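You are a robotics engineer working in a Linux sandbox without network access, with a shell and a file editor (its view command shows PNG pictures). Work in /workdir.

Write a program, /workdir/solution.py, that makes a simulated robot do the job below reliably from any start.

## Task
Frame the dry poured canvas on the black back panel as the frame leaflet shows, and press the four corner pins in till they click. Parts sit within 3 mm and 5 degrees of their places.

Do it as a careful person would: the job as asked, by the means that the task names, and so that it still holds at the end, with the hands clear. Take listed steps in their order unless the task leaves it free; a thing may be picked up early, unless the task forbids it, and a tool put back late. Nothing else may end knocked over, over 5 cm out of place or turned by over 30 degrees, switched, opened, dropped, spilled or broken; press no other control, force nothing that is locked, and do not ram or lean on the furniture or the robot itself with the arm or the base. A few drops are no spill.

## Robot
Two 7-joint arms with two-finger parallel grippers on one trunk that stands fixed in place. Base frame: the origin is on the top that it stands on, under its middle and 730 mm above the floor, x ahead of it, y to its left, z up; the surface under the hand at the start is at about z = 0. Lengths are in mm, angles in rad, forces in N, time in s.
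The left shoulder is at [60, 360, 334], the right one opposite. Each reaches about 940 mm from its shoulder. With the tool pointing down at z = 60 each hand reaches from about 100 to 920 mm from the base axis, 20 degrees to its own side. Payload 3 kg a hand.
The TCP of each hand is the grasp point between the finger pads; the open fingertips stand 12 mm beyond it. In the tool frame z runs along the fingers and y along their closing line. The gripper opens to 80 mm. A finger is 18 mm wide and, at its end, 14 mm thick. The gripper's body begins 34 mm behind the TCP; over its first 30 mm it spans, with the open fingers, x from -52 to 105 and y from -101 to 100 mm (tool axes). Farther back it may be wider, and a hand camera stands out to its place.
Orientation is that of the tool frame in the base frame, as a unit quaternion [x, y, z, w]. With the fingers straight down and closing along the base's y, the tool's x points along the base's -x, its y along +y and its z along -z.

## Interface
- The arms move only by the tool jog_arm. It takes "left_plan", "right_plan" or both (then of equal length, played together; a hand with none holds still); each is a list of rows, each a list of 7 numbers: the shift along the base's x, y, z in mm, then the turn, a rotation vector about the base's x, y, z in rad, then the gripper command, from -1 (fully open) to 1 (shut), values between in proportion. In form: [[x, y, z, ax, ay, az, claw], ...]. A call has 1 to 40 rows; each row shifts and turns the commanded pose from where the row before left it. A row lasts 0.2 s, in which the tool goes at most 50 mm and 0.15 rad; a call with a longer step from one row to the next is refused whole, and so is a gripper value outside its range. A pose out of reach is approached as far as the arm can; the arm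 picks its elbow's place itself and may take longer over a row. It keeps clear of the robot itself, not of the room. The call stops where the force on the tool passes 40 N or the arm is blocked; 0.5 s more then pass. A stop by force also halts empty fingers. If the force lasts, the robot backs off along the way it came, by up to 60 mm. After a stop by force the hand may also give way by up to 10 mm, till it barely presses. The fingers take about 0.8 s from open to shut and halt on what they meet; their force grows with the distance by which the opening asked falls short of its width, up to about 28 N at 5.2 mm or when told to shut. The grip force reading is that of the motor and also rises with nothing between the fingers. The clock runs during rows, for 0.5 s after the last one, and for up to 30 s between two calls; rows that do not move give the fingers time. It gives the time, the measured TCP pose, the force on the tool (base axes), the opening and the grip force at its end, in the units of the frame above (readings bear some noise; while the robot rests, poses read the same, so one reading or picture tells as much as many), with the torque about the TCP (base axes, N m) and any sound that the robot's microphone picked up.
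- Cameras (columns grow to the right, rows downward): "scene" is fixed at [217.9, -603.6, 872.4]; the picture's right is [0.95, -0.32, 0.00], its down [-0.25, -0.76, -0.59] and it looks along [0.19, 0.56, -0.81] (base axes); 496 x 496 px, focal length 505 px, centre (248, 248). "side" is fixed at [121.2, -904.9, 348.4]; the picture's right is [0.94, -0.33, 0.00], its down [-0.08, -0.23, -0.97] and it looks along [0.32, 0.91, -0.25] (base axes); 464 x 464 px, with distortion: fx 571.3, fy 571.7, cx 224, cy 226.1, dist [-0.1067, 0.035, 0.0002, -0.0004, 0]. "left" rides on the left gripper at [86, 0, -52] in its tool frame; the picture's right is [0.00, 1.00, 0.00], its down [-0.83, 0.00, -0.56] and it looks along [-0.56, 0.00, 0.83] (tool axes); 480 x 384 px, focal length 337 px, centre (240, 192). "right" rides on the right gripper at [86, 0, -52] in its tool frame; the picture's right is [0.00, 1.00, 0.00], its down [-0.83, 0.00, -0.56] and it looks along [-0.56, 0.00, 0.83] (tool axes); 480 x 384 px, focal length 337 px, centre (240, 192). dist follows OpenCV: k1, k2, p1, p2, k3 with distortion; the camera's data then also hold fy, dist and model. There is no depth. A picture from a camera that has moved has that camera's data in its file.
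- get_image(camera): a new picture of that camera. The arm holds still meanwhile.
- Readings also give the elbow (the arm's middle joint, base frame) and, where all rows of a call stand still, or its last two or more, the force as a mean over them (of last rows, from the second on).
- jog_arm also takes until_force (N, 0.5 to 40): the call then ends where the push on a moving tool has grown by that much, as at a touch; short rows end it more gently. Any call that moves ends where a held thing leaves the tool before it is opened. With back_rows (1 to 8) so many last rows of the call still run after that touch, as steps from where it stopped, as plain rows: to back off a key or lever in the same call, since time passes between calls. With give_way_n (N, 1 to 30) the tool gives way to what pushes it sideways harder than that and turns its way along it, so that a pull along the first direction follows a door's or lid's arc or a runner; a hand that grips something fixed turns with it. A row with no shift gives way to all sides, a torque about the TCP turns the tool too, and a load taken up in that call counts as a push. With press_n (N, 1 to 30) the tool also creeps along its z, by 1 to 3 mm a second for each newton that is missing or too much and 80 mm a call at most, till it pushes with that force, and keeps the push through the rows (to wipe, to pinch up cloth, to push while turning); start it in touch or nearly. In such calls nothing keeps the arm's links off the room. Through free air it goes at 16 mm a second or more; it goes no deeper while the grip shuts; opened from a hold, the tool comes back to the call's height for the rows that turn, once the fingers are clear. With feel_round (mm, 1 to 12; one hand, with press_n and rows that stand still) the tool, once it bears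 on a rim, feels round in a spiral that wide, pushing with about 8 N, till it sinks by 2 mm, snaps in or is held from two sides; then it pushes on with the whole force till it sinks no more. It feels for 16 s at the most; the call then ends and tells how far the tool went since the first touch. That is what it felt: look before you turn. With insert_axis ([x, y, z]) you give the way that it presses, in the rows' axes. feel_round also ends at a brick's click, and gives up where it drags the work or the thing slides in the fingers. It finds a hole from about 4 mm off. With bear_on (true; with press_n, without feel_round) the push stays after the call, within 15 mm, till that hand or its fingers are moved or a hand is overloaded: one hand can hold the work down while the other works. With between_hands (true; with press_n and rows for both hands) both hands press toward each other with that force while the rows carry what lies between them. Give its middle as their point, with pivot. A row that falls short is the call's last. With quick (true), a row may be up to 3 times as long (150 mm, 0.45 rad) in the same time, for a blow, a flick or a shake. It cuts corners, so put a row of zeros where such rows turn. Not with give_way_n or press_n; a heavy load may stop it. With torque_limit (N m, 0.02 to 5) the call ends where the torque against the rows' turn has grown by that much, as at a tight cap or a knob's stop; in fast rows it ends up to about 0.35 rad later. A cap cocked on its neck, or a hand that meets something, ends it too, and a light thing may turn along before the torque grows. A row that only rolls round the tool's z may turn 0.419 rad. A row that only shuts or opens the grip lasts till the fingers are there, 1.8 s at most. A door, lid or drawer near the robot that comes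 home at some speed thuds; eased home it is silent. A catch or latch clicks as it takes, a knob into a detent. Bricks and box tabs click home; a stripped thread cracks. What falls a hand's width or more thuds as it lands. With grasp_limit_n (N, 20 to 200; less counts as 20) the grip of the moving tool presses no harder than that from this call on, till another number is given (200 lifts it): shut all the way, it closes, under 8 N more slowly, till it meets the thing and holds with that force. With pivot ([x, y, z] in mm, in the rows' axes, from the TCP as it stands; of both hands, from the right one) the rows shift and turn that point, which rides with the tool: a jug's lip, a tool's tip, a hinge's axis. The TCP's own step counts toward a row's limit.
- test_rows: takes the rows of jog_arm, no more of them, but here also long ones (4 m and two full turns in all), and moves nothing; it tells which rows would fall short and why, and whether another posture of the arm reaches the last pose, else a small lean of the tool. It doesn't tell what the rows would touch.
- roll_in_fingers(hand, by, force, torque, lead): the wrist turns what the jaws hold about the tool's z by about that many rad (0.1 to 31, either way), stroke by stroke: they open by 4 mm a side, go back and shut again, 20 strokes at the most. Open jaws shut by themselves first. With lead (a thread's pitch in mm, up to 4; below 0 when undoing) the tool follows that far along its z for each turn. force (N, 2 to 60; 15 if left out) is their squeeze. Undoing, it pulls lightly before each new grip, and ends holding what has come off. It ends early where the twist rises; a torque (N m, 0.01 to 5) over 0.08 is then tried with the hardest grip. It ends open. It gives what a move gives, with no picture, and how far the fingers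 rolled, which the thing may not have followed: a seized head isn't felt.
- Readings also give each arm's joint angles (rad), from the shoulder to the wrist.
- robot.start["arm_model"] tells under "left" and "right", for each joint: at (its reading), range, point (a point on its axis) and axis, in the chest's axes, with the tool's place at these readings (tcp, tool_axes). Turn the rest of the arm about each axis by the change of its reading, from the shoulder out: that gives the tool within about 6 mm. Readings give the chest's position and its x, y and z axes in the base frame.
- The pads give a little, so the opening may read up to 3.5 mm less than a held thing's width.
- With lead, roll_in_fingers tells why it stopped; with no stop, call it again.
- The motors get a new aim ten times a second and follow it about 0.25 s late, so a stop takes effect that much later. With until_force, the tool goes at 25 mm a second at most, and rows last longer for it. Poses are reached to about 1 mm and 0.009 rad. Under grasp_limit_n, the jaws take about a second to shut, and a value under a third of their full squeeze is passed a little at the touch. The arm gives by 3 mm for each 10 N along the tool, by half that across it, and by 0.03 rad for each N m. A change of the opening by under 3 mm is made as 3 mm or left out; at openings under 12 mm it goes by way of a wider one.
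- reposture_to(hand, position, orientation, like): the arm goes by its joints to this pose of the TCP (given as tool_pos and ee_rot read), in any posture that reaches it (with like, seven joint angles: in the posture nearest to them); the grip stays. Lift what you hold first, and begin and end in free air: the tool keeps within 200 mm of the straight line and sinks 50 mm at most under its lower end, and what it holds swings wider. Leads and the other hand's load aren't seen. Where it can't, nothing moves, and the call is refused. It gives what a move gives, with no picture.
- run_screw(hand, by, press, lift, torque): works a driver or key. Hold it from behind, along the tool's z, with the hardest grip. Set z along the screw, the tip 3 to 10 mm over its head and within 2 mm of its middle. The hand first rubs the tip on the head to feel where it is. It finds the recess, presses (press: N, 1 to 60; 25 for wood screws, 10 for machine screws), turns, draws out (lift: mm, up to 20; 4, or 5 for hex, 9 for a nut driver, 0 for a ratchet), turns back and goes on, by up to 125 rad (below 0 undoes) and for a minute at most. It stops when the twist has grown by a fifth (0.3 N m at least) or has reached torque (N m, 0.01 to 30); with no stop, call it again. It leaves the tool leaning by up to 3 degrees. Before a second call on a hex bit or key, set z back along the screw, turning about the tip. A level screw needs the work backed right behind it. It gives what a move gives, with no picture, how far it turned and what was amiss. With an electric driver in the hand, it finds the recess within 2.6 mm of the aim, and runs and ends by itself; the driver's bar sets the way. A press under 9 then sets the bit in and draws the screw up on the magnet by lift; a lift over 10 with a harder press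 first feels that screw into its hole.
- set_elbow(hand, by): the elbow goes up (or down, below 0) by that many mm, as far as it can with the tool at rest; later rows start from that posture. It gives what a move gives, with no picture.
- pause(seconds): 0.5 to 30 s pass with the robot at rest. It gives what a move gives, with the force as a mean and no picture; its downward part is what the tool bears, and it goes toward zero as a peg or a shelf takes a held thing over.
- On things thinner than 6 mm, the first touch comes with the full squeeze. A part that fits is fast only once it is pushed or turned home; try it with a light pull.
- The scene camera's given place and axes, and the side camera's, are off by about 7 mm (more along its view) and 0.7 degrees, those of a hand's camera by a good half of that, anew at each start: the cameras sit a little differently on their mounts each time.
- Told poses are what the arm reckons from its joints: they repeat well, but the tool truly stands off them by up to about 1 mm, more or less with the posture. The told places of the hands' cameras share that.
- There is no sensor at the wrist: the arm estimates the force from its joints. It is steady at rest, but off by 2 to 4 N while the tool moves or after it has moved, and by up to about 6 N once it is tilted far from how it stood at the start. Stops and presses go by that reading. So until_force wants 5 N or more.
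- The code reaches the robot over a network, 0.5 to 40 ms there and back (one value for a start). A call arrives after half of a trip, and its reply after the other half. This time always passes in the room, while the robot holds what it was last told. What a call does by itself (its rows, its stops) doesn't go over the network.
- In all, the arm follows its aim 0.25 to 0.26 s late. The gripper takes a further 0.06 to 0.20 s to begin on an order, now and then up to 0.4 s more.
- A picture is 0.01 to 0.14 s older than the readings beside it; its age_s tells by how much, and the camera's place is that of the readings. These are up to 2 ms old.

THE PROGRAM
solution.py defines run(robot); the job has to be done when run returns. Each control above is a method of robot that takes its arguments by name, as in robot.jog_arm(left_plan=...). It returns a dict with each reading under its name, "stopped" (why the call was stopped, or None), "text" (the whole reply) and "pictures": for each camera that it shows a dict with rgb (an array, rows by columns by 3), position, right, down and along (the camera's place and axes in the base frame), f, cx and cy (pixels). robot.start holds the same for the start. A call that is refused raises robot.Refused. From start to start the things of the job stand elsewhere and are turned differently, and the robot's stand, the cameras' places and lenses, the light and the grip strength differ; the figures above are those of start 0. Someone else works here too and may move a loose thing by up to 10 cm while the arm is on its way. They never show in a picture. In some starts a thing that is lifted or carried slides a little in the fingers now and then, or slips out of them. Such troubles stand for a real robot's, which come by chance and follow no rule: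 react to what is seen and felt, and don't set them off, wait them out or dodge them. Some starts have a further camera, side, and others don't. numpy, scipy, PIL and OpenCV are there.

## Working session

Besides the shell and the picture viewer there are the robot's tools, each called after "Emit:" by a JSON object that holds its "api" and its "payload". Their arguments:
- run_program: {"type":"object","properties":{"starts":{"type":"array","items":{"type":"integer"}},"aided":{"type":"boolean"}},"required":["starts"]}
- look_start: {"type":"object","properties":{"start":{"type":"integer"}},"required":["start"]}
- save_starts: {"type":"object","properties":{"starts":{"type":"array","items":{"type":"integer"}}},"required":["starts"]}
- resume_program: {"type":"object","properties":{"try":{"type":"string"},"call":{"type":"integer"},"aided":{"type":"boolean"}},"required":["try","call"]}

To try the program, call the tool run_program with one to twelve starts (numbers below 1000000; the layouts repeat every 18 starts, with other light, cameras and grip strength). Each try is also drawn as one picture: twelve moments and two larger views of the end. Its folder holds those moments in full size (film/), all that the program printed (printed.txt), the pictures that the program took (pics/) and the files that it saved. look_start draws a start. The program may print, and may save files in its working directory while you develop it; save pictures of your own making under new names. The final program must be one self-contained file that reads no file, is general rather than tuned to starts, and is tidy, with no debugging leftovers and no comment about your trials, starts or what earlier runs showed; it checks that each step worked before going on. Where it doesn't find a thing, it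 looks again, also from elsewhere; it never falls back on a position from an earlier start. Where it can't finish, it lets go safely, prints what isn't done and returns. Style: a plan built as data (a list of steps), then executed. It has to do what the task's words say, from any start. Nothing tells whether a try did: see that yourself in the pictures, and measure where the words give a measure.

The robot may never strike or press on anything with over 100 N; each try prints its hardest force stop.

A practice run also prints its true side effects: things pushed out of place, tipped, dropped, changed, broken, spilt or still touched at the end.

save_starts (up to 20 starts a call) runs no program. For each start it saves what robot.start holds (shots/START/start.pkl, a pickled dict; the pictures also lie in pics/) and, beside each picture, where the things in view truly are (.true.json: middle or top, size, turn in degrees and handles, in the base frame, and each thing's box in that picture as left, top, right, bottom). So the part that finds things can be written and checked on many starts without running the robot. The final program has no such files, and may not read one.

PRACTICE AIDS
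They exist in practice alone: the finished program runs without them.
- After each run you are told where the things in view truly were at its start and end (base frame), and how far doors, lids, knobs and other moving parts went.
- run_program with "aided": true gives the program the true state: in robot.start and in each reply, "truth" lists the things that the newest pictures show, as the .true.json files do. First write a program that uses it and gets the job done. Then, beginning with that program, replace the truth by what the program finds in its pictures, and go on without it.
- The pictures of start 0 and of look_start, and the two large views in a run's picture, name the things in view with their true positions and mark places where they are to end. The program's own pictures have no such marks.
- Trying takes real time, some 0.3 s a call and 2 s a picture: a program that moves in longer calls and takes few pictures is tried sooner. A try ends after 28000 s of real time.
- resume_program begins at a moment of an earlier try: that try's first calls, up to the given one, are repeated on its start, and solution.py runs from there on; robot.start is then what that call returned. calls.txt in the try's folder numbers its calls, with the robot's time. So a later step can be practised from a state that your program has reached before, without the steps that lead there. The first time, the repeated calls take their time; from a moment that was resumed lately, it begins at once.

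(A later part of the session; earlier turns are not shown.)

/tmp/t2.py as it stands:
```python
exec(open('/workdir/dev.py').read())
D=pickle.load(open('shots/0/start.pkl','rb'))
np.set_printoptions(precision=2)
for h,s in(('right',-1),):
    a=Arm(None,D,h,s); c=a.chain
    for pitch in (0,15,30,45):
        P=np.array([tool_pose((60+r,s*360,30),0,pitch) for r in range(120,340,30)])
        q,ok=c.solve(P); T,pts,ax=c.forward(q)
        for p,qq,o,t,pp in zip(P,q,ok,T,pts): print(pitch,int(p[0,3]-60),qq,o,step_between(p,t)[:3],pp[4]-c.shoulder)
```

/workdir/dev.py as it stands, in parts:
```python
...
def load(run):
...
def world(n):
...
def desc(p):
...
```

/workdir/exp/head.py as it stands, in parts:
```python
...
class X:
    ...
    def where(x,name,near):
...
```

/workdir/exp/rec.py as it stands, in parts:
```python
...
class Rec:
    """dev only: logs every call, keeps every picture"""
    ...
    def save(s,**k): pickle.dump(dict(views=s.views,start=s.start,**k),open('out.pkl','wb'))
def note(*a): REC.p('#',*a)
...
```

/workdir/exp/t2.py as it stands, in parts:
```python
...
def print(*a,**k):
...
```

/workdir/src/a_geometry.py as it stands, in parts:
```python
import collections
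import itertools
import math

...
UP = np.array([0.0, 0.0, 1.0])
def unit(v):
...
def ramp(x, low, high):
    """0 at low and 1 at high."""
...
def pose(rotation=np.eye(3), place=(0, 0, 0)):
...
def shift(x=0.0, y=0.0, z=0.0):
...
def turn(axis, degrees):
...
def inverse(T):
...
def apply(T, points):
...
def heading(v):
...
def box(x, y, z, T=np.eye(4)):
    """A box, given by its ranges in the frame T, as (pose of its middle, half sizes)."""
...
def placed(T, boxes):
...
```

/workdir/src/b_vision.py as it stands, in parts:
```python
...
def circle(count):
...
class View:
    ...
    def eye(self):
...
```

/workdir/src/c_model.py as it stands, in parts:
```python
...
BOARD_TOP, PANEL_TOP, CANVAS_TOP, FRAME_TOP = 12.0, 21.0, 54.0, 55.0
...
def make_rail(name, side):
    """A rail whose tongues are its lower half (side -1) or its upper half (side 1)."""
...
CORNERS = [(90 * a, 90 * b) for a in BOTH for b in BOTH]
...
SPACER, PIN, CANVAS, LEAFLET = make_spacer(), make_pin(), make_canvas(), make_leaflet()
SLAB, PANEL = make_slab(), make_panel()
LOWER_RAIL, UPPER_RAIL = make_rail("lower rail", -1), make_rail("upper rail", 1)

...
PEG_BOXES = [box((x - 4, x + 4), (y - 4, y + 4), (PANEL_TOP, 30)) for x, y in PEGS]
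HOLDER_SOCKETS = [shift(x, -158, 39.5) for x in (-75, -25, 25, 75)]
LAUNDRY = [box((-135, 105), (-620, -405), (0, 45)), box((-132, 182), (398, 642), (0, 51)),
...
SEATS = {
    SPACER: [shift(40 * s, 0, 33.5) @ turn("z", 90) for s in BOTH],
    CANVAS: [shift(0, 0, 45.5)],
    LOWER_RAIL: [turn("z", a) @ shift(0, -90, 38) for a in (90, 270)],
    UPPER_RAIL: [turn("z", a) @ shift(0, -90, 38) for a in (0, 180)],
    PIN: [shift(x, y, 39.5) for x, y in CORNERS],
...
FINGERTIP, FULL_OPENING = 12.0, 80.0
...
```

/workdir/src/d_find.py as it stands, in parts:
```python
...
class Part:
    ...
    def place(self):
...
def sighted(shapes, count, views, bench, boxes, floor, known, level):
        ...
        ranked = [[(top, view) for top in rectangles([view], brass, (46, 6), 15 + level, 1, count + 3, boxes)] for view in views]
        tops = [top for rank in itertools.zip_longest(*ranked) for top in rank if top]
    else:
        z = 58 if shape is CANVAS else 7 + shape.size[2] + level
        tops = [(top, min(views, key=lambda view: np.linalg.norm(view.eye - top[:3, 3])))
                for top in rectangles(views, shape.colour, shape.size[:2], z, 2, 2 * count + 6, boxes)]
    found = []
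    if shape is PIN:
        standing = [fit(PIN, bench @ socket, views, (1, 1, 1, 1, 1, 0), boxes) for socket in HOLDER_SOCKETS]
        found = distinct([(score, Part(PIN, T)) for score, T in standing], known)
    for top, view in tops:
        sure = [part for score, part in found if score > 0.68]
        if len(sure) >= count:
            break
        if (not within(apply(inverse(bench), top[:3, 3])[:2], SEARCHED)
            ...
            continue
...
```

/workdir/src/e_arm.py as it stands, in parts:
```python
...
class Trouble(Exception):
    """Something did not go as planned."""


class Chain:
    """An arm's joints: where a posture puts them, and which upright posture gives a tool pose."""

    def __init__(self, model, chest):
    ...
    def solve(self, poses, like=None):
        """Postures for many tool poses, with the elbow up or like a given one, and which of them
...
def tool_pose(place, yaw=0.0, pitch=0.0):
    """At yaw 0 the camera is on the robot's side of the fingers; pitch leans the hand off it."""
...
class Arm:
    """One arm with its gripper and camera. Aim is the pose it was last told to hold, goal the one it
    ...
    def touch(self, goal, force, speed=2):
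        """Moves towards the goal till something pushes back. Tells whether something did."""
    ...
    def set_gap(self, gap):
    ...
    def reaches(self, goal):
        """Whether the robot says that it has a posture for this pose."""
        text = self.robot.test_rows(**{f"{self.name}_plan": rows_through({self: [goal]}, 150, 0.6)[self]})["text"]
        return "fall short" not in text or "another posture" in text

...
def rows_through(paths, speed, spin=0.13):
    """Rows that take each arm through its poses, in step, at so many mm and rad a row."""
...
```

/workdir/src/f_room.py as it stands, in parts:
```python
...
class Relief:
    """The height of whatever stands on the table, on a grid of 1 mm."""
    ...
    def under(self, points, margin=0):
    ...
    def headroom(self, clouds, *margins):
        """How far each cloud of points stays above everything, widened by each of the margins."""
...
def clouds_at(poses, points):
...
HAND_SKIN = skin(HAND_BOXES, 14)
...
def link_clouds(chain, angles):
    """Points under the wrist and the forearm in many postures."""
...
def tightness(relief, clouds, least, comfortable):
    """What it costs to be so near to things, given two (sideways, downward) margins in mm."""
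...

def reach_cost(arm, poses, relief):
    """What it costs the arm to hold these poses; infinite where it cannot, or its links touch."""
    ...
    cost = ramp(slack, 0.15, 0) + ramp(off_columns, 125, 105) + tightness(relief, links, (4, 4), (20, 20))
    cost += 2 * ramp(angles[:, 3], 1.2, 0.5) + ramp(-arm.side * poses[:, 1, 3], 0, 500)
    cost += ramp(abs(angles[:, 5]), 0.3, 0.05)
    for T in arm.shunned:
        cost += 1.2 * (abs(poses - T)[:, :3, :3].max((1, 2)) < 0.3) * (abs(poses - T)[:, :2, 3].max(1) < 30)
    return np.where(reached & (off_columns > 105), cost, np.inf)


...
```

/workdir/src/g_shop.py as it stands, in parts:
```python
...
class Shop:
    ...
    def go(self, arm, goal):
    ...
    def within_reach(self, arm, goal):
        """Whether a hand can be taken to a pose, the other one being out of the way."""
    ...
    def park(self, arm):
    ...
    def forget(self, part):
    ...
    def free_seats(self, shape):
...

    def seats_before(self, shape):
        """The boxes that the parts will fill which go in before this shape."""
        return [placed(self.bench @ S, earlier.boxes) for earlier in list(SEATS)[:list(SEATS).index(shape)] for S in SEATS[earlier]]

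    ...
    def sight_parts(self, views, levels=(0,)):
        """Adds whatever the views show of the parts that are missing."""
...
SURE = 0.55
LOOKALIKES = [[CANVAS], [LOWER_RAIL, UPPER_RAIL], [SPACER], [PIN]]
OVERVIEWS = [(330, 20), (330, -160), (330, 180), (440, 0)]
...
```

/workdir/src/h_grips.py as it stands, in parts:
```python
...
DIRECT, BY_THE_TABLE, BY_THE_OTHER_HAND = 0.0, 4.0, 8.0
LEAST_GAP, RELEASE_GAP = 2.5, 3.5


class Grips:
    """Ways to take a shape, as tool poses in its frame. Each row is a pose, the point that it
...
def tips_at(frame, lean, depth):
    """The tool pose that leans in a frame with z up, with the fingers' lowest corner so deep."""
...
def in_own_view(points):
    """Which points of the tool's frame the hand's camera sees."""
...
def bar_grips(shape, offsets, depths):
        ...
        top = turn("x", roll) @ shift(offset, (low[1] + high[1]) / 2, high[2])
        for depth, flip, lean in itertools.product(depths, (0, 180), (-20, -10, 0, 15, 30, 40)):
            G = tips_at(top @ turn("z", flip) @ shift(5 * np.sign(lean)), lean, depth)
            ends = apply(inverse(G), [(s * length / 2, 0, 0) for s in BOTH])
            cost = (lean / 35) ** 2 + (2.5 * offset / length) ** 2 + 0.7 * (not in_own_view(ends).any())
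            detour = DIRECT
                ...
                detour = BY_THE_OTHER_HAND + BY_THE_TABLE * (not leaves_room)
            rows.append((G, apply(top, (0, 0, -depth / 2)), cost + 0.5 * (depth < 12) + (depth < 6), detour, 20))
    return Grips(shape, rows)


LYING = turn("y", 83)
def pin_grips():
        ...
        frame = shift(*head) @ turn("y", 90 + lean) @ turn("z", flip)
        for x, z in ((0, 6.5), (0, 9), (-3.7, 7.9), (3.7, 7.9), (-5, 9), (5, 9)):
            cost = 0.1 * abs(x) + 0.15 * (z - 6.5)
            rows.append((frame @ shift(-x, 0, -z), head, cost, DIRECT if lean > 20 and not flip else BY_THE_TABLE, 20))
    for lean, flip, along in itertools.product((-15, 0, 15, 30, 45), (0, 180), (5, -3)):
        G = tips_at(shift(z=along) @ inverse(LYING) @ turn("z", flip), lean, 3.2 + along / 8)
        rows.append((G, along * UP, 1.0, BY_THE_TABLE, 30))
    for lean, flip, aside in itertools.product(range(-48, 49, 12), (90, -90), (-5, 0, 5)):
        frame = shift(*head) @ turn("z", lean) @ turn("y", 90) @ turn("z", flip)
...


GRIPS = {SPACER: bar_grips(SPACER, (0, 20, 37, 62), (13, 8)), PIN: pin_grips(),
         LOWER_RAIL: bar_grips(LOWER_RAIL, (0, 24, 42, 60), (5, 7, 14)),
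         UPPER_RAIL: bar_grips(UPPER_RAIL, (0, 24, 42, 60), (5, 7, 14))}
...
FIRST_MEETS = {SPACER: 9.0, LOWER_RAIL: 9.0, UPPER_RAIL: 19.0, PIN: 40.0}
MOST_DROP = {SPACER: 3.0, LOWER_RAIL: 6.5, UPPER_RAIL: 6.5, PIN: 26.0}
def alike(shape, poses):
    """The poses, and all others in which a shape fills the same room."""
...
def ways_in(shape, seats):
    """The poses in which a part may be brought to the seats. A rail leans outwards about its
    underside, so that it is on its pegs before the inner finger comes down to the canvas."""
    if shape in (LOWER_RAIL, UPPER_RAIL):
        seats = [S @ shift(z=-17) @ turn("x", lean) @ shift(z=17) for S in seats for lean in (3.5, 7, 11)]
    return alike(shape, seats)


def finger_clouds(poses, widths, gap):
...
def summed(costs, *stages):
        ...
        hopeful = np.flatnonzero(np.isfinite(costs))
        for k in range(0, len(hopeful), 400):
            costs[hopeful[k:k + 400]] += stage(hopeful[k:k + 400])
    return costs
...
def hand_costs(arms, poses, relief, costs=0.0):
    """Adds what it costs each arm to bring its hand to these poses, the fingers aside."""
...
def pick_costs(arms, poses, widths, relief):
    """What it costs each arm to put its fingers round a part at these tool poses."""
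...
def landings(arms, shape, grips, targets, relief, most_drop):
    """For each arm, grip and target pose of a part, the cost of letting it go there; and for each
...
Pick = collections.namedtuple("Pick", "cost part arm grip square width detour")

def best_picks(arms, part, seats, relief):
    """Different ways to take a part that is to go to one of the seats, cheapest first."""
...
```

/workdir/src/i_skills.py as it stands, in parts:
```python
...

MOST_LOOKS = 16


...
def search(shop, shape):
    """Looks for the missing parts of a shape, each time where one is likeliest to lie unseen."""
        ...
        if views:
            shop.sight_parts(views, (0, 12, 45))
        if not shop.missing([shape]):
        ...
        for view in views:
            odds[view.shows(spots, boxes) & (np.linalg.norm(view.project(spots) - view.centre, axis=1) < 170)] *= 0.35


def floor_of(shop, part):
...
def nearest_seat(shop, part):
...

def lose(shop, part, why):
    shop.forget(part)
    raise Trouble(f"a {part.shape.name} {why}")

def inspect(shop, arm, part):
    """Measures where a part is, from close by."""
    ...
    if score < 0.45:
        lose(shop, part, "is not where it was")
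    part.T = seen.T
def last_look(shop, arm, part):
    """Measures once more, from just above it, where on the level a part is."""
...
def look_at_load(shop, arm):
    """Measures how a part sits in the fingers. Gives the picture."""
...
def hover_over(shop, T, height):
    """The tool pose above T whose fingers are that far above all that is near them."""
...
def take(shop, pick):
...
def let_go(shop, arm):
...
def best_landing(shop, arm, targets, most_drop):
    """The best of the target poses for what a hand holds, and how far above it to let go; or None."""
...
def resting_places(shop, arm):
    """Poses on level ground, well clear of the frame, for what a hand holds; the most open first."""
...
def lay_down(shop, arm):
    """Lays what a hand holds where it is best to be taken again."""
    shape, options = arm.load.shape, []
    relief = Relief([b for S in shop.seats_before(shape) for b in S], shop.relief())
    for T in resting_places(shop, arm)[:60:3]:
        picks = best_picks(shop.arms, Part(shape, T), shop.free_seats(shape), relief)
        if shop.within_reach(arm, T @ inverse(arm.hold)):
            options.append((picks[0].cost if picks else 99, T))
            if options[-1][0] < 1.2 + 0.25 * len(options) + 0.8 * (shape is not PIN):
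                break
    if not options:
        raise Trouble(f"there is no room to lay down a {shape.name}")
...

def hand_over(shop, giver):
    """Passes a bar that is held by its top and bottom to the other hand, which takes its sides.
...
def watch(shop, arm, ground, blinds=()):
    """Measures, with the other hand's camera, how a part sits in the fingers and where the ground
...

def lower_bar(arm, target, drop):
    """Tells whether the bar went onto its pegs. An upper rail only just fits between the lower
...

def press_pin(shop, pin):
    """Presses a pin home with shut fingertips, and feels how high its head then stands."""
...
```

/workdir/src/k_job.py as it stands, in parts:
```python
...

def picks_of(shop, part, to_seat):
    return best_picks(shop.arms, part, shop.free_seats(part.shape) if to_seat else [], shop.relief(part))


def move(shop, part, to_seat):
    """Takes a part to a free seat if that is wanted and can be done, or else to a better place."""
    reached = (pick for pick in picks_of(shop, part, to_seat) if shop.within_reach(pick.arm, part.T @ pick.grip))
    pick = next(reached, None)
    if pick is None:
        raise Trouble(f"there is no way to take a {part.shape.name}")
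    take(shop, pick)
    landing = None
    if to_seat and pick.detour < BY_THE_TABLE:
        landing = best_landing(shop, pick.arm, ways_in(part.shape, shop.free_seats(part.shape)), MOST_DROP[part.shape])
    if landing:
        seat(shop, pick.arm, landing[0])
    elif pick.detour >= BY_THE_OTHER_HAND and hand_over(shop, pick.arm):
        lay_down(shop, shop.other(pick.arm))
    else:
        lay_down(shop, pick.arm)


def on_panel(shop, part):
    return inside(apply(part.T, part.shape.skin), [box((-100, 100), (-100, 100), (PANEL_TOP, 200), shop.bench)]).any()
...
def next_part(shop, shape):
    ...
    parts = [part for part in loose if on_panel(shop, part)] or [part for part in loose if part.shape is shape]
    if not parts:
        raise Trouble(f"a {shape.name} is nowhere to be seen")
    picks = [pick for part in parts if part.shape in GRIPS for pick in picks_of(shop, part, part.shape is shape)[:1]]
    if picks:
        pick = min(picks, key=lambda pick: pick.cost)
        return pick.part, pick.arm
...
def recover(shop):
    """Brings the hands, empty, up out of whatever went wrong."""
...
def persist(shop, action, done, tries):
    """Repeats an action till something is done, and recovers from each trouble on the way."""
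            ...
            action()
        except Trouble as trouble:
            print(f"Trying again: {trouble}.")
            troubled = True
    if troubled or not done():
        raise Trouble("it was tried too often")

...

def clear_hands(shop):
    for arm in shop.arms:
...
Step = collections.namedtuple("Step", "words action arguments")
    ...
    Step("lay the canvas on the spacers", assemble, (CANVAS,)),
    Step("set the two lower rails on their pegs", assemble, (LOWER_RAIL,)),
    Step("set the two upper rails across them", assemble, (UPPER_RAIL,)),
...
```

View /workdir/v/a.png

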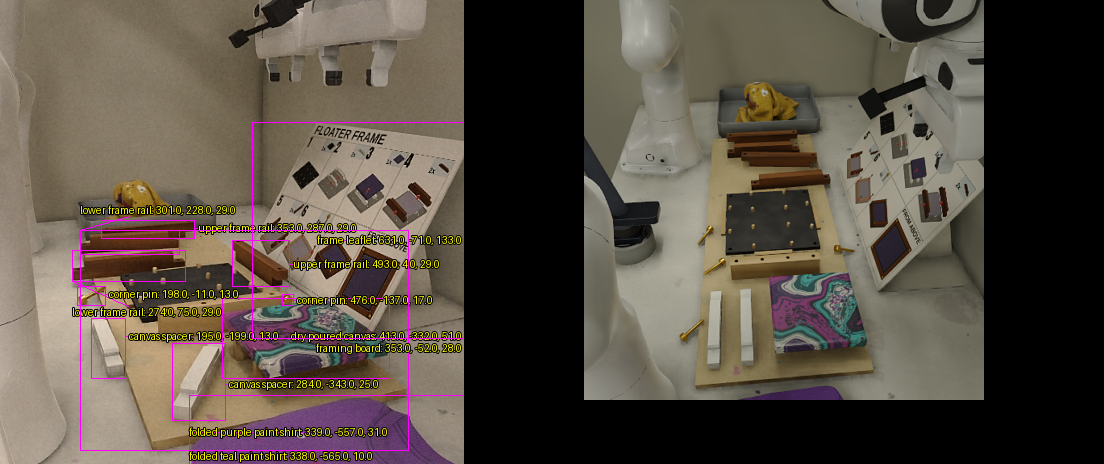

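```bash
cd /workdir && cp -r src /tmp/src_bak1 && python3 - <<'E'
import re
def sub(f,a,b):
    s=open(f).read(); assert s.count(a)==1,(f,a,s.count(a)); open(f,'w').write(s.replace(a,b))
def between(f,a,b,new):
    s=open(f).read(); i=s.index(a); j=s.index(b,i) if b else len(s); open(f,'w').write(s[:i]+new+s[j:])

sub('src/e_arm.py','''    """Something did not go as planned."""
''','''    """Something did not go as planned."""


class Stuck(Exception):
    """There is no use in trying again."""
''')
between('src/f_room.py','def reach_cost','    cost += 2 * ramp','''def off_column(clouds, column):
    """How far clouds of points stay out of the room that the robot keeps free round a column."""
    return (np.linalg.norm(clouds[..., :2] - column, axis=2) - np.where(clouds[..., 2] < 165, 97, 75)).min(1)


def reach_cost(arm, poses, relief):
    """What it costs the arm to hold these poses; infinite where it cannot, or its links touch."""
    angles, reached = arm.chain.solve(poses)
    slack = np.minimum(angles - arm.chain.low, arm.chain.high - angles)[:, [3, 5, 6]].min(1)
    links, hand = link_clouds(arm.chain, angles), clouds_at(poses, HAND_SKIN[::3])
    own, other = arm.chain.shoulder[:2], arm.chain.shoulder[:2] * (1, -1)
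    off_columns = np.min([off_column(hand, own), off_column(hand, other), off_column(links, other)], 0)
    cost = ramp(slack, 0.15, 0) + 1.5 * ramp(off_columns, 28, 0) + tightness(relief, links, (4, 4), (20, 20))
''')
sub('src/f_room.py','reached & (off_columns > 105)','reached & (off_columns > 0)')

g='src/h_grips.py'
sub(g,'+ 0.7 * (not in_own_view(ends).any())','+ 0.25 * (not in_own_view(ends).any())')
sub(g,'(-20, -10, 0, 15, 30, 40)):','(-25, -18, -10, 0, 15, 30, 40)):')
sub(g,'detour, 20))\n    return Grips(shape, rows)','detour, 40))\n    return Grips(shape, rows)')
sub(g,'((0, 6.5), (0, 9), (-3.7, 7.9)','((0, 6.5), (0, 9), (0, 10.5), (-3.7, 7.9)')
between(g,'    for lean, flip, along in itertools.product((-15','    for lean, flip, aside','''    for lean, flip, along in itertools.product((-25, -15, 0, 15, 30, 40), (0, 180), (5, -3, -10, -16)):
        G = tips_at(shift(z=along) @ inverse(LYING) @ turn("z", flip), lean, 3.2 + along / 8)
        rows.append((G, along * UP, 1 + (min(along, 0) / 11) ** 2, BY_THE_TABLE, 50))
''')
sub(g,'(0, 20, 37, 62), (13, 8))','(0, 20, 37, 62, 69), (13, 8))')
sub(g,'[S @ shift(z=-17) @ turn("x", lean)','[S @ shift(0, 0.4, -17) @ turn("x", lean)')
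between(g,'def best_picks',None,'''def picks_for(arms, part, seats, relief, most=np.inf):
    """Yields different ways to take a part that is to go to one of the seats, cheapest first."""
    grips, spins = GRIPS[part.shape], np.eye(4)[None]
    if part.shape is PIN:
        spins = alike(PIN, spins) if part.T[2, 2] > 0.9 else np.array([turn("z", a) for a in (0, -10, 10)])
    poses = (spins[:, None] @ grips.poses).reshape(-1, 4, 4)
    rows, widths, crooked, own_costs = (np.tile(a, len(spins)) for a in (grips.rows, grips.widths, grips.crooked, grips.costs))
    detours = np.maximum(grips.detours[rows], BY_THE_TABLE * (crooked | (not len(seats))))
    least = own_costs + detours
    order = np.argsort(least)[:(least < most).sum()]
    costs, detours = np.full((len(arms), len(poses)), np.inf), np.tile(detours, (len(arms), 1))
    hands, spent = clouds_at(poses, np.array([(0, 0, -150), (100, 0, -60)])), np.zeros(costs.shape, bool)
    seating = {}
    for first in range(0, len(order), BATCH):
        batch, rest = order[first:first + BATCH], order[first + BATCH:]
        costs[:, batch] = pick_costs(arms, part.T @ poses[batch], widths[batch], relief) + own_costs[batch]
        direct = batch[np.isfinite(costs[:, batch].min(0)) & (detours[0, batch] == DIRECT)]
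        new = sorted(set(rows[direct]) - set(seating))
        if new:
            onward, _ = landings(arms, part.shape, grips.square[new], ways_in(part.shape, seats), relief, MOST_DROP[part.shape])
            seating.update(zip(new, np.minimum(onward.min(2), BY_THE_TABLE).T))
        for k in direct:
            detours[:, k] = seating[rows[k]]
        costs[:, batch] += detours[:, batch]
        costs[spent] = np.inf
        while costs.min() < least[rest].min(initial=most):
            a, k = np.unravel_index(costs.argmin(), costs.shape)
            square = spins[k // len(grips.rows)] @ grips.square[rows[k]]
            yield Pick(costs[a, k], part, arms[a], poses[k], square, widths[k], detours[a, k])
            spent[a] |= abs(hands - hands[k]).max((1, 2)) < 15
            costs[spent] = np.inf


def pick_cost(arms, part, seats, relief, most):
    """The cost of the best way to take a part, or the most that matters."""
    return next((pick.cost for pick in picks_for(arms, part, seats, relief, most)), most)
''')
sub(g,'LEAST_GAP, RELEASE_GAP = 2.5, 3.5\n','LEAST_GAP, RELEASE_GAP = 2.5, 3.5\nBATCH = 400\n')
sub(g,'''        for k in range(0, len(hopeful), 400):
            costs[hopeful[k:k + 400]] += stage(hopeful[k:k + 400])''','''        for k in range(0, len(hopeful), BATCH):
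            costs[hopeful[k:k + BATCH]] += stage(hopeful[k:k + BATCH])''')

s='src/i_skills.py'
sub(s,'MOST_LOOKS = 16\n','MOST_LOOKS = 20\nLEVELS = (0, 12, 45)\n')
sub(s,'shop.sight_parts(views, (0, 12, 45))','shop.sight_parts(views, LEVELS)')
sub(s,'''< 170)] *= 0.35
''','''< 170)] *= 0.35
    raise Stuck(f"a {shape.name} is nowhere to be seen")
''')
sub(s,'''def lose(shop, part, why):
    shop.forget(part)
''','''def lose(shop, part, why, views=()):
    shop.forget(part)
    if views:
        shop.sight_parts(views, LEVELS)
''')
sub(s,'lose(shop, part, "is not where it was")','lose(shop, part, "is not where it was", views)')
between(s,'    shape, options = arm.load.shape, []','    if not options:','''    shape, options = arm.load.shape, []
    relief = Relief(shop.frame_before(shape), shop.relief())
    for T in resting_places(shop, arm)[:90:3]:
        if shop.within_reach(arm, T @ inverse(arm.hold)):
            most = min((cost for cost, _ in options), default=BY_THE_OTHER_HAND + BY_THE_TABLE)
            options.append((pick_cost(shop.arms, Part(shape, T), shop.free_seats(shape), relief, most), T))
            if min(options[-1][0], most) < 1.2 + 0.2 * len(options) + 0.8 * (shape is not PIN):
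                break
''')
sub('src/g_shop.py','''    def seats_before(self, shape):''','''    def frame_before(self, shape):''')
sub('src/g_shop.py','''        return [placed(self.bench @ S, earlier.boxes) for earlier in list(SEATS)[:list(SEATS).index(shape)] for S in SEATS[earlier]]''',
'''        earlier = itertools.takewhile(lambda other: other is not shape, SEATS)
        return [b for other in earlier for S in SEATS[other] for b in placed(self.bench @ S, other.boxes)]''')
sub(s,'''def hand_over(shop, giver):''','''def ways_out(shop, part, relief):
    """Shifts, roughly along its length, over which a part can slide; the most helpful first."""
    along = unit(part.T[:3, part.shape.long_axis] * (1, 1, 0))
    points, ways = apply(part.T, part.shape.skin), []
    around = np.concatenate([radius * circle(24)[0] for radius in (25, 50, 90, 130)])
    for angle, length in itertools.product((0, 20, -20, 180, 160, -160), (0, 20, 45, 75)):
        way = length * apply(turn("z", angle), along)
        (room,) = relief.headroom(points + np.linspace(0, 1, 16)[:, None, None] * way, 1)
        if length and room.min() > min(room[0], 0) - 2:
            moved = Part(part.shape, shift(*way) @ part.T)
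            crowding = ramp(relief.under(moved.place + around), BOARD_TOP, 100).mean()
            ways.append((pick_cost(shop.arms, moved, [], relief, 12) + 10 * crowding + length / 100, way))
    return [way for _, way in sorted(ways, key=lambda pair: pair[0])]


def drag(shop, part):
    """Presses shut fingertips on a part that cannot be gripped, and draws it towards the open."""
    shape, relief, own = part.shape, shop.relief(part), Relief(part.boxes)
    spots = part.place + np.outer((-0.42, -0.25, 0, 0.25, 0.42), part.T[:3, shape.long_axis] * max(shape.size))
    spots[:, 2] = own.under(spots, 1)
    frames = [shift(*spot) @ turn("z", yaw) for spot in spots for yaw in range(0, 360, 15)]
    poses = np.array([tips_at(frame, lean, 0) for frame in frames for lean in (-25, -15, 0, 20, 38)])
    on_top = own.headroom(finger_clouds(poses, 0, 0), 0)[0] > -2.5

    def costs_at(poses):
        (room,) = relief.headroom(finger_clouds(poses, 0, 0), 2)
        return hand_costs(shop.arms, poses, relief, np.where(on_top & (room > 2), 3 * (1 + poses[:, 2, 2]), np.inf))

    at_first = costs_at(poses)
    on_top &= np.isfinite(at_first.min(0))
    for way in ways_out(shop, part, relief):
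        costs = at_first + costs_at(shift(*way / 2) @ poses) + costs_at(shift(*way) @ poses)
        for a, k in zip(*np.unravel_index(np.argsort(costs, None)[:6], costs.shape)):
            arm, spot = shop.arms[a], inverse(part.T) @ poses[k]
            if np.isfinite(costs[a, k]) and shop.within_reach(arm, poses[k]) and arm.reaches(shift(*way) @ poses[k]):
                arm.gap = 0
                shop.go(arm, hover_over(shop, poses[k], 20))
                last_look(shop, arm, part)
                arm.move(shift(z=5) @ part.T @ spot, speed=6)
                arm.touch(shift(z=-3) @ part.T @ spot, 6, 1.5)
                arm.move(shift(*way) @ arm.aim, speed=3, press_n=8, insert_axis=[0, 0, -1])
                part.T = shift(*way) @ part.T
                arm.move(hover_over(shop, arm.T, 20), speed=8)
                return
    raise Trouble(f"there is no way to take a {shape.name}")


def hand_over(shop, giver):''')
between(s,'def lower_bar','def press_pin','''def levelled(T):
    """The pose of a bar that is stood upright on the middle line of its underside."""
    return shift(*apply(T, -17 * UP) + 17 * UP) @ turn("z", heading(T[:3, 0]))


def lower_bar(arm, target, drop):
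    """Tells whether the bar went onto its pegs. An upper rail only just fits between the lower
    ones, so its far end goes in first and is pushed against its neighbour."""
    grip, shape = inverse(arm.hold), arm.load.shape
    if shape is UPPER_RAIL:
        frame = levelled(target) @ turn("z", 180 * (grip[0, 3] > 0))

        def at(x, z, dip):
            return frame @ shift(x + 80, 0, z - 17) @ turn("y", dip) @ shift(-80, 0, 17) @ inverse(frame) @ target @ grip

        if arm.move(at(-3, 22, 4), at(-3, 12, 4), speed=2, until_force=8):
            return False
        arm.move(at(1.9, 12, 4), at(1.9, 12, 0), at(0, 12, 0), speed=1.5)
    arm.touch(shift(z=drop - 2 * (shape is SPACER)) @ target @ grip, 9, 1.5)
    return (arm.T - target @ grip)[2, 3] < drop + 2


NUDGES = [(0, 0), (1.2, 0), (-1.2, 0), (0, 1.2), (0, -1.2)]


def seat(shop, arm, target):
    """Lowers what a hand holds to a target, and lets go once it is felt to have gone in."""
    shape = arm.load.shape
    ground, blinds, hover = Part(PANEL, shop.bench), [], shift(z=FIRST_MEETS[shape] + 6)
    if shape is PIN:
        ground = min((part for part in shop.parts if part.shape is UPPER_RAIL), key=lambda part: math.dist(part.place, target[:3, 3]))
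        end = math.copysign(90, apply(inverse(ground.T), target[:3, 3])[0])
        target = pose(target[:3, :3], apply(ground.T, (end, 0, 1.5)))
        blinds = [box((-100, 100), (-11, 11), (-18, 18), ground.T @ shift(-0.6 * end))]
    inwards = turn("z", heading(shop.bench[:3, 3] - target[:3, 3]))
    shop.go(arm, shift(z=15) @ hover @ target @ inverse(arm.hold))
    look_at_load(shop, arm)
    for nudge in NUDGES:
        arm.move(hover @ target @ inverse(arm.hold), speed=4)
        aim = shift(*apply(inwards, (*nudge, 0))) @ watch(shop, arm, ground, blinds) @ target
        landing = best_landing(shop, arm, [aim], MOST_DROP[shape] + 1)
        if landing is None:
            break
        arm.move(hover @ aim @ inverse(arm.hold), speed=2)
        if (lower_pin if shape is PIN else lower_bar)(arm, *landing):
            if shape in RAILS:
                arm.set_gap(arm.opening + 4.5)
                arm.move(hover_over(shop, levelled(aim) @ inverse(arm.hold), 1), speed=1.5)
            part = let_go(shop, arm)
            part.T = shift(z=9 * (shape is PIN)) @ nearest_seat(shop, part)
            return
        arm.move(shift(z=10) @ arm.aim, speed=3)
    raise Trouble(f"a {shape.name} does not go into its seat")


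''')
sub('src/c_model.py','LOWER_RAIL, UPPER_RAIL = make_rail("lower rail", -1), make_rail("upper rail", 1)','RAILS = LOWER_RAIL, UPPER_RAIL = make_rail("lower rail", -1), make_rail("upper rail", 1)')
sub(g,'if shape in (LOWER_RAIL, UPPER_RAIL):','if shape in RAILS:')
sub('src/g_shop.py','[[CANVAS], [LOWER_RAIL, UPPER_RAIL], [SPACER], [PIN]]','[[CANVAS], RAILS, [SPACER], [PIN]]')
sub('src/c_model.py','HOLDER_SOCKETS = [shift(x, -158, 39.5) for x in (-75, -25, 25, 75)]','SOCKETS = [shift(x, -158, 39.5) for x in (-75, -25, 25, 75)] + [shift(x, y, 48) for x, y in CORNERS]')
sub('src/d_find.py','(1, 1, 1, 1, 1, 0), boxes) for socket in HOLDER_SOCKETS]','(1, 1, 1, 1, 1, 0), boxes) for socket in SOCKETS]')

j='src/k_job.py'
between(j,'def picks_of','def on_panel','''def picks_of(shop, part, to_seat):
    return picks_for(shop.arms, part, shop.free_seats(part.shape) if to_seat else [], shop.relief(part))


def move(shop, part, to_seat):
    """Takes a part to a free seat if that is wanted and can be done, or else to a better place."""
    picks = itertools.islice(picks_of(shop, part, to_seat), 40)
    pick = next((pick for pick in picks if shop.within_reach(pick.arm, part.T @ pick.grip)), None)
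    if pick is None:
        return drag(shop, part)
    take(shop, pick)
    landing = None
    if to_seat and pick.detour < BY_THE_TABLE:
        landing = best_landing(shop, pick.arm, ways_in(part.shape, shop.free_seats(part.shape)), MOST_DROP[part.shape])
    if landing:
        seat(shop, pick.arm, landing[0])
    elif pick.detour >= BY_THE_OTHER_HAND and hand_over(shop, pick.arm):
        lay_down(shop, shop.other(pick.arm))
    else:
        lay_down(shop, pick.arm)


''')
between(j,'    if not parts:\n','    if picks:','''    picks = [pick for part in parts if part.shape in GRIPS
             for pick in itertools.islice(picks_of(shop, part, part.shape is shape), 1)]
''')
sub(j,'''        raise Trouble("it was tried too often")''','''        raise Stuck("it was tried too often")''')
between(j,'def clear_hands','Step = ','''def boxed_in(shop):
    """A pin that will be much harder to take once the frame stands, with the arm for it; or None."""
    others = [part for part in shop.parts if part.shape is not PIN]
    for pin in shop.parts:
        if pin.shape is PIN and abs(apply(inverse(shop.bench), pin.place)).max() < 190:
            later = pick_cost(shop.arms, pin, shop.free_seats(PIN), Relief(shop.frame_before(PIN), shop.relief(pin, *others)), 14)
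            for pick in picks_for(shop.arms, pin, [], shop.relief(pin), later - 1):
                return pin, pick.arm
    return None


def free_pins(shop):
    """Moves those pins into the open that the frame would box in."""
    def free_one():
        pin, arm = boxed_in(shop)
        inspect(shop, arm, pin)
        move(shop, pin, False)

    with contextlib.suppress(Stuck):
        persist(shop, free_one, lambda: not boxed_in(shop), 7)


def clear_hands(shop):
    persist(shop, lambda: [shop.park(arm) for arm in shop.arms], lambda: all(arm.parked for arm in shop.arms), 4)


def give_up(shop):
    """Sets down whatever the hands hold, and takes them clear."""
    with contextlib.suppress(Trouble):
        recover(shop)
    for arm in shop.arms:
        with contextlib.suppress(Trouble):
            if arm.load:
                arm.touch(shift(z=FINGERTIP - arm.aim[2, 3]) @ arm.aim, 6, 5)
                let_go(shop, arm)
            shop.park(arm)


''')
sub(j,'''    Step("set the two lower''','''    Step("move pins out of the frame's way", free_pins, ()),
    Step("set the two lower''')
sub(j,'''        except Trouble as trouble:
            print(f"Giving up: {trouble}. Not''','''        except (Trouble, Stuck) as trouble:
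            give_up(shop)
            print(f"Giving up: {trouble}. Not''')
sub('src/a_geometry.py','import collections\n','import collections\nimport contextlib\n')
E
sed -i 's/best_picks(shop.arms,p,\[B@S for S in SEATS\[PIN\]\],shop.relief(p))/list(itertools.islice(picks_for(shop.arms,p,[B@S for S in SEATS[PIN]],shop.relief(p)),1))/; s/k=best_picks(shop.arms,p,\[B@S for S in SEATS\[shape\]\],shop.relief(p))/k=list(itertools.islice(picks_for(shop.arms,p,[B@S for S in SEATS[shape]],shop.relief(p)),1))/' /tmp/p1.py
(python3 /tmp/p1.py 0 1 2 3 4 5 6 7 8 > /tmp/o1.txt & python3 /tmp/p1.py 9 10 11 12 13 14 15 16 17 > /tmp/o2.txt; wait); cat /tmp/o1.txt /tmp/o2.txt
```

```text
L0 u[141  56]:R6.9(o60/p0/k20;T) 23s 61,-118:L7.3(l0E/k10;T) 122,-85:R5.5(l0E;T) -153,40:L4.4(l0;T) -50,-127:L7.6(l0E/k10;T)
L1 s[ 58 385]:L8.8(o-37/p0;H) 40s -158,14:R1.1(l39) 123,-137:R6.3(l0/k20;T) -171,-374:NONE 16,-182:L6.3(l0E;T)
L2 25s 143,-52:L5.7(l0f;T) 139,-23:L5.9(l-18s;T) 151,-98:L7.4(l-33fs/k10;T) -151,-341:L9.0(l-33fs;T)
L3 u[139  28]:L3.4(o24/p0/k10) 25s 20,-133:L8.4(l0E/k10;T) 47,-180:R6.1(l0E;T) 184,-118:L10.6(l0E;T) -140,-99:L5.4(l-33fs;T)
L4 s[-158 -243]:R6.6(o60/p-40) 26s -119,-127:L5.6(l0E;T) 181,-31:NONE 0,135:R1.3(l39) 5,-122:L11.3(l-8s/k50;T)
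L5 29s -120,-162:L6.3(l0E;T) -145,71:R4.7(l12;T) -167,-300:NONE 124,34:R6.7(l0/k20;T)
L6 s[ -12 -371]:L3.0(o40/p10) s[-132 -305]:L3.5(o59/p-30) 24s -67,-178:L6.7(l0E;T) -124,-162:L4.7(l12;T) 44,136:R5.5(l0E;T) 109,-166:R5.2(l0E;T)
L7 30s 151,-105:L0.7(l39) -147,-38:R4.7(l24f;T) -122,-135:L6.1(l-8fs/k10;T) -155,-275:L6.6(l-35;T)
L8 s[-178 -264]:L8.8(o37/p0;H) 24s -198,-171:L4.9(l-20f;T) -119,-18:L5.3(l0E;T) -158,-74:R5.4(l0E;T) -148,128:R5.6(l0E;T)
L9 36s -132,99:R5.6(l-33fs;T) 21,-385:R0.3(l39) -137,-354:L2.4(l39) 119,-145:R5.2(l-23fs;T)
L10 35s -12,-134:R8.6(l0E/k10;T) -120,-373:R5.0(l60/k10) 141,57:R6.3(l-33fs;T) 158,77:L6.4(l0E;T)
L11 s[-114 -279]:L3.6(o65/p-10) 26s 74,-157:L1.0(l90) -162,-240:L8.8(l0E;T) 142,11:L5.1(l-18s;T) -72,-118:NONE
L12 s[ 172 -284]:R11.2(o-37/p0/k20;H) 29s 158,-60:L1.2(l39) -9,-131:NONE 43,-126:R8.1(l0E/k10;T) -76,-377:L6.6(l-33fs;T)
L13 s[-141 -297]:L2.8(o59/p-30) u[-35 377]:L8.5(o60/p0/k30;T) 27s 94,-121:R7.8(l0E/k10;T) -87,129:R1.4(l39) -151,76:L5.3(l0/k10;T) 157,15:L7.2(l0E;T)
L14 28s -64,-126:NONE -22,-123:L7.9(l0E/k10;T) 150,34:L1.5(l32) 143,-12:L6.3(l-18s;T)
L15 s[-115 -280]:L4.7(o65/p-10) 26s -130,-119:L4.6(l32) -183,-268:NONE -80,-385:L3.8(l52) 135,-35:L5.6(l0E;T)
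L16 37s -123,73:L1.0(l39) 143,-177:L3.2(l39/k10) 155,-35:R1.3(l39) -65,-384:L2.2(l39)
L17 s[ -61 -287]:L6.5(o17/p-30/k10) s[-115 -279]:L8.1(o66/p-30) 22s -5,-137:L7.7(l0E/k10;T) -141,4:L4.5(l0f;T) -107,-133:L5.9(l0E;T) -127,-54:L2.7(l24)
```

```bash
cd /workdir && cat > /tmp/p6.py <<'E'
exec(open('/workdir/dev.py').read())
class Done(Exception): pass
def go(arm,T):
    f=sys._getframe(1).f_locals; P=f['poses'][f['k']]
    print('   drag',arm.name,'way',f['way'],'cost %.1f'%f['costs'][f['a'],f['k']],'spot',apply(inverse(f['part'].T),apply(P,(0,0,12))),'toolz',P[:3,2],'x',P[:3,0]); raise Done
for n,x,y in [(1,-171,-374),(4,181,-31),(5,-167,-300),(15,-183,-268),(11,-162,-240),(2,-151,-341),(13,-35,377),(17,-115,-279),(0,141,56)]:
    shop=world(n); B=shop.bench; shop.within_reach=lambda *a:True; shop.go=go; Arm.reaches=lambda *a:True
    part=min(shop.parts,key=lambda p:math.dist(apply(inverse(B),p.place)[:2],(x,y))); t=time.time()
    if part.shape is PIN: shop.parts=[p for p in shop.parts if p.shape is PIN]
    W=ways_out(shop,part,shop.relief(part))
    print(n,part.shape.name,part.place,[(*w[:2].astype(int).tolist(),round(float(pick_cost(shop.arms,Part(part.shape,shift(*w)@part.T),[],shop.relief(part),14)),1)) for w in W[:5]])
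    try: drag(shop,part)
    except Done: pass
    except Trouble as e: print('   ',e)
    print('    %.0fs'%(time.time()-t))
E
cat > /tmp/p7.py <<'E'
exec(open('/workdir/dev.py').read())
for n in (0,3,4,10,11,12,13,14,17):
    shop=world(n); B=shop.bench; t=time.time(); out=[]
    for shape in (SPACER,CANVAS):
        for p,S in zip([p for p in shop.parts if p.shape is shape],SEATS[shape]): p.T=B@S; p.seated=True
    while (b:=boxed_in(shop)):
        out.append((apply(inverse(B),b[0].place)[:2].astype(int).tolist(),desc(next(picks_of(shop,b[0],False))))); shop.parts.remove(b[0])
    print(n,out,'%.0fs'%(time.time()-t))
E
(python3 /tmp/p6.py > /tmp/o1.txt 2>&1 & python3 /tmp/p7.py > /tmp/o2.txt 2>&1; wait); cat /tmp/o1.txt /tmp/o2.txt
```

```text
1 pin [ 179.5 -425.1    5.4] [(13, -15, 14.0), (17, -9, 14.0), (-17, 9, 14.0), (-13, 15, 14.0), (-19, 2, 14.0)]
    there is no way to take a pin
    14s
4 pin [534.  -84.5   6.9] [(-14, 42, 5.4), (-12, 15, 5.6), (-24, 71, 5.9), (-6, 18, 6.1), (0, -44, 6.4)]
   drag left way [-14.5  42.6   0. ] cost 0.9 spot [ -5.2   8.2 -17.4] toolz [ 0.3  0.  -1. ] x [-1.   0.  -0.3]
    11s
5 pin [ 185.3 -351.4    5.8] [(1, 19, 9.7), (3, 44, 9.6), (-8, -18, 14.0), (-1, -19, 14.0), (-3, -44, 14.0)]
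   drag left way [ 1.4 19.9  0. ] cost 6.4 spot [-12.1   6.3  17.1] toolz [-0.4 -0.1 -0.9] x [ 0.9  0.2 -0.4]
    37s
15 pin [ 171.5 -321.3    5.7] [(-1, 74, 6.9), (24, 71, 8.0), (14, 42, 8.1), (12, 15, 8.7), (-1, 44, 9.3)]
    there is no way to take a pin
    43s
11 pin [ 139.7 -242.2    5.3] [(-20, 72, 6.2), (-12, 43, 6.7), (-11, 16, 7.4), (-26, 36, 7.4), (-44, 60, 7.3)]
   drag left way [-20.6  72.1   0. ] cost 9.3 spot [-8.6 -7.1  1. ] toolz [-0.6 -0.2 -0.8] x [-0.8 -0.2  0.6]
    26s
2 pin [ 151.  -244.1   13.3] [(-19, 3, 9.7), (-19, -3, 14.0), (-17, -10, 14.0), (-44, 7, 14.0), (-44, -7, 14.0)]
   drag left way [-19.7   3.5   0. ] cost 3.2 spot [ -8.8   4.7 -16.3] toolz [-0.3 -0.3 -0.9] x [ 0.6  0.6 -0.4]
    24s
13 upper rail [317.  375.1  28.7] [(42, -15, 4.9), (70, -26, 4.8), (-42, -14, 5.3), (-70, -24, 5.3), (18, -7, 6.2)]
   drag left way [ 42.1 -15.9   0. ] cost 0.6 spot [82.  -7.6 20.4] toolz [-0.1 -0.3 -0.9] x [-0.2 -0.9  0.3]
    14s
17 spacer [ 189.5 -331.9   24.1] [(-26, 70, 6.1), (0, 44, 7.8), (-15, 42, 7.7), (15, 42, 7.8), (0, 19, 9.8)]
   drag left way [-0.3 45.   0. ] cost 7.3 spot [37.   6.6 18.2] toolz [-0.6  0.  -0.8] x [-0.8  0.   0.6]
    16s
0 upper rail [493.3   5.2  26.8] [(-7, 18, 6.0), (-16, 41, 6.1), (-6, -19, 6.0), (0, 19, 6.4), (-1, 44, 6.4)]
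   drag right way [-7.5 18.6  0. ] cost 0.0 spot [-84.5  -0.1  17. ] toolz [ 0.  0. -1.] x [-1.  0. -0.]
    17s
0 [([61, -118], 'L5.5(l0E k0 d4.0)'), ([-50, -127], 'L6.0(l0E k0 d4.0)')] 4s
3 [([184, -118], 'R7.2(l0E k10 d4.0)')] 5s
4 [([181, -31], 'L7.4(l0E k0 d4.0)'), ([5, -122], 'R9.3(l-23fs k40 d4.0)')] 7s
10 [([-12, -134], 'R7.4(l0E k10 d4.0)'), ([158, 77], 'L5.2(l0E k0 d4.0)')] 4s
11 [([-72, -118], 'R10.2(l-8fs k30 d4.0)')] 4s
12 [] 3s
13 [] 5s
14 [([-64, -126], 'L7.1(l0 k20 d4.0)'), ([-22, -123], 'R6.4(l0E k10 d4.0)')] 6s
17 [] 3s
```

```bash
cd /workdir && cat > /tmp/p8.py <<'E'
exec(open('/workdir/dev.py').read())
for n,x,y in [(15,-183,-268),(1,-171,-374),(5,-167,-300)]:
    shop=world(n); B=shop.bench
    part=min(shop.parts,key=lambda p:math.dist(apply(inverse(B),p.place)[:2],(x,y))); shop.parts=[p for p in shop.parts if p.shape is PIN]
    shape, relief, own = part.shape, shop.relief(part), Relief(part.boxes)
    S=(-0.42, -0.25, 0, 0.25, 0.42)
    spots = part.place + np.outer(S, part.T[:3, shape.long_axis] * max(shape.size)); spots[:, 2] = own.under(spots, 1)
    lab=np.array([(i,yaw,lean) for i in range(5) for yaw in range(0,360,15) for lean in (-25,-15,0,20,38)])
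    poses=np.array([tips_at(shift(*spots[i])@turn('z',yaw),lean,0) for i,yaw,lean in lab])
    a=own.headroom(finger_clouds(poses,0,0),0)[0]>-2.5; b=relief.headroom(finger_clouds(poses,0,0),2)[0]>2
    c=np.isfinite(tightness(relief,clouds_at(poses,HAND_SKIN),(2,1.5),(10,10)))
    col=shop.right.chain.shoulder[:2]; d=off_column(clouds_at(poses,HAND_SKIN[::3]),col)
    print(n,B[:2,3],spots[0],a.sum(),(a&b).sum(),(a&b&c).sum(),(a&b&c&(d>0)).sum())
    k=np.flatnonzero(a&b&c&(d>-6))
    for arm in shop.arms:
        ang,ok=arm.chain.solve(poses[k]); L=link_clouds(arm.chain,ang)
        print('  ',arm.name,[(*lab[i].tolist(),int(d[i]),int(o),int(l)) for i,o,l in zip(k,ok,off_column(L,col))][:14])
E
python3 /tmp/p8.py
```

```text
15 [353.4 -52.3] [ 178.  -301.9    6.6] 467 467 64 0
   right [(0, 195, -25, -3, 0, 35), (0, 210, -25, -1, 0, 20)]
   left [(0, 195, -25, -3, 1, 15), (0, 210, -25, -1, 1, 16)]
1 [353.2 -51.8] [ 197.4 -434.9    6.2] 471 323 12 0
   right [(2, 180, -25, -2, 0, 24)]
   left [(2, 180, -25, -2, 0, -16)]
5 [353.2 -51.5] [ 176.9 -370.     6.1] 452 448 75 2
   right [(4, 15, 38, -5, 0, 35), (4, 60, 38, -1, 0, 17), (4, 150, -25, -4, 0, 17), (4, 165, -25, -1, 0, 31), (4, 180, -25, 0, 0, 40), (4, 195, -25, 2, 0, 22), (4, 210, -25, 0, 0, 20), (4, 225, -25, -1, 0, 26), (4, 330, 38, -3, 0, 11)]
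   left [(4, 15, 38, -5, 1, 60), (4, 60, 38, -1, 0, 21), (4, 150, -25, -4, 1, 2), (4, 165, -25, -1, 1, 13), (4, 180, -25, 0, 1, 16), (4, 195, -25, 2, 1, 14), (4, 210, -25, 0, 1, 10), (4, 225, -25, -1, 1, 4), (4, 330, 38, -3, 0, 45)]
```

```bash
cd /workdir && cat > exp/e10.py <<'E'
import re
def says(arm,T):
    t=arm.robot.test_rows(**{arm.name+'_plan':rows_through({arm:[shift(z=150)@T,T]},150,0.6)[arm]})['text']
    return 'ok' if 'fall short' not in t else 'P' if 'another posture' in t else 'x'+re.search(r'\(row \d+: ([^;]*)',t)[1].replace('the arm would meet ','')[:9].replace(' ','_')
def run(robot):
    R=Rec(robot); shop=Shop(R)
    for a in shop.arms: shop.park(a)
    c=shop.right.chain.shoulder*(1,1,0)
    def at(bearing,r,yaw,pitch,z=17): return shift(*c)@turn('z',bearing)@tool_pose((r,0,z),yaw,pitch)
    for arm in (shop.left,shop.right):
        if arm is shop.left: arm.move(tool_pose((380,0,300),100))
        for bearing in (25,-28):
            for yaw,pitch in ((180,-10),(180,-20),(180,-28),(150,-25),(210,-25),(0,40),(40,40),(-40,40)):
                note(arm.name,bearing,yaw,pitch,[(r,says(arm,at(bearing,r,yaw,pitch))) for r in (112,124,136,150,175)])
        shop.park(arm)
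    arm=shop.right
    for bearing,r,yaw,pitch in ((-28,150,180,-22),(25,150,180,-22),(0,230,0,0),(0,230,90,0)):
        T=at(bearing,r,yaw,pitch,110)
        try:
            rep=R.reposture_to(hand='right',position=T[:3,3].tolist(),orientation=Rotation.from_matrix(T[:3,:3]).as_quat().tolist())
            shop.readings.update(rep); arm.aim=arm.T
            arm.move(shift(z=-25)@arm.aim,speed=5); arm.move(shift(z=25)@arm.aim,speed=5); note('down',says(arm,at(bearing,r,yaw,pitch)))
            arm.move(shift(60,0,120)@arm.aim,speed=15)
        except (R.Refused,Trouble) as e: note('no',e)
    R.save()
E
./mk.sh exp/e10.py
```

```text
(no output)
```

Emit:
{"api": "run_program", "payload": {"starts": [196]}}

```text
start 196: the program ran to its end; ended at 38 s after 183 calls; force stops 0; side effects: none; picture: runs/031_start196/film.png
truly, at the start (base frame, mm): canvas spacer middle [293.0, -232.0, 25.0], turned -90.0 degrees; canvas spacer middle [218.0, -217.0, 25.0], turned 88.0 degrees; dry poured canvas middle [413.0, -232.0, 51.0], turned -90.0 degrees; lower frame rail middle [336.0, 183.0, 29.0], turned -3.0 degrees; upper frame rail middle [375.0, 279.0, 29.0], turned 175.0 degrees; lower frame rail middle [353.0, 329.0, 29.0], turned 0.0 degrees; upper frame rail middle [443.0, 413.0, 29.0], turned -175.0 degrees; corner pin middle [496.0, -129.0, 17.0], turned 18.0 degrees; corner pin middle [287.0, -337.0, 12.0], turned -92.0 degrees; corner pin middle [229.0, 121.0, 17.0], turned 94.0 degrees; corner pin middle [509.0, 13.0, 12.0], turned -27.0 degrees; frame leaflet middle [647.0, 48.0, 133.0], turned -90.0 degrees; back panel middle [353.0, 48.0, 21.0], turned -90.0 degrees; framing board middle [353.0, 48.0, 28.0], turned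 -90.0 degrees; folded purple paint shirt middle [339.0, -457.0, 31.0], turned -89.0 degrees; yellow paint shirt middle [369.0, 571.0, 36.0], its own corners (two of the hem, then the upper outer ends) [[373.0, 492.0, 5.0], [365.0, 564.0, 5.0], [467.0, 620.0, 5.0], [292.0, 516.0, 5.0]], the middle of its top edge [392.0, 655.0, 9.0], 20% lying open
truly, at the end (base frame, mm): canvas spacer middle [293.0, -232.0, 25.0], turned -90.0 degrees; canvas spacer middle [218.0, -217.0, 25.0], turned 88.0 degrees; dry poured canvas middle [413.0, -232.0, 51.0], turned -90.0 degrees; lower frame rail middle [336.0, 183.0, 29.0], turned -3.0 degrees; upper frame rail middle [375.0, 279.0, 29.0], turned 175.0 degrees; lower frame rail middle [353.0, 329.0, 29.0], turned 0.0 degrees; upper frame rail middle [443.0, 413.0, 29.0], turned -175.0 degrees; corner pin middle [496.0, -129.0, 17.0], turned 18.0 degrees; corner pin middle [287.0, -337.0, 12.0], turned -92.0 degrees; corner pin middle [229.0, 121.0, 17.0], turned 94.0 degrees; corner pin middle [509.0, 13.0, 12.0], turned -27.0 degrees; folded purple paint shirt middle [339.0, -457.0, 31.0], turned -89.0 degrees; folded teal paint shirt middle [338.0, -465.0, 10.0], turned -91.0 degrees; framing board middle [353.0, 48.0, 28.0], turned -90.0 degrees; back panel middle [353.0, 48.0, 21.0], turned -90.0 degrees
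```

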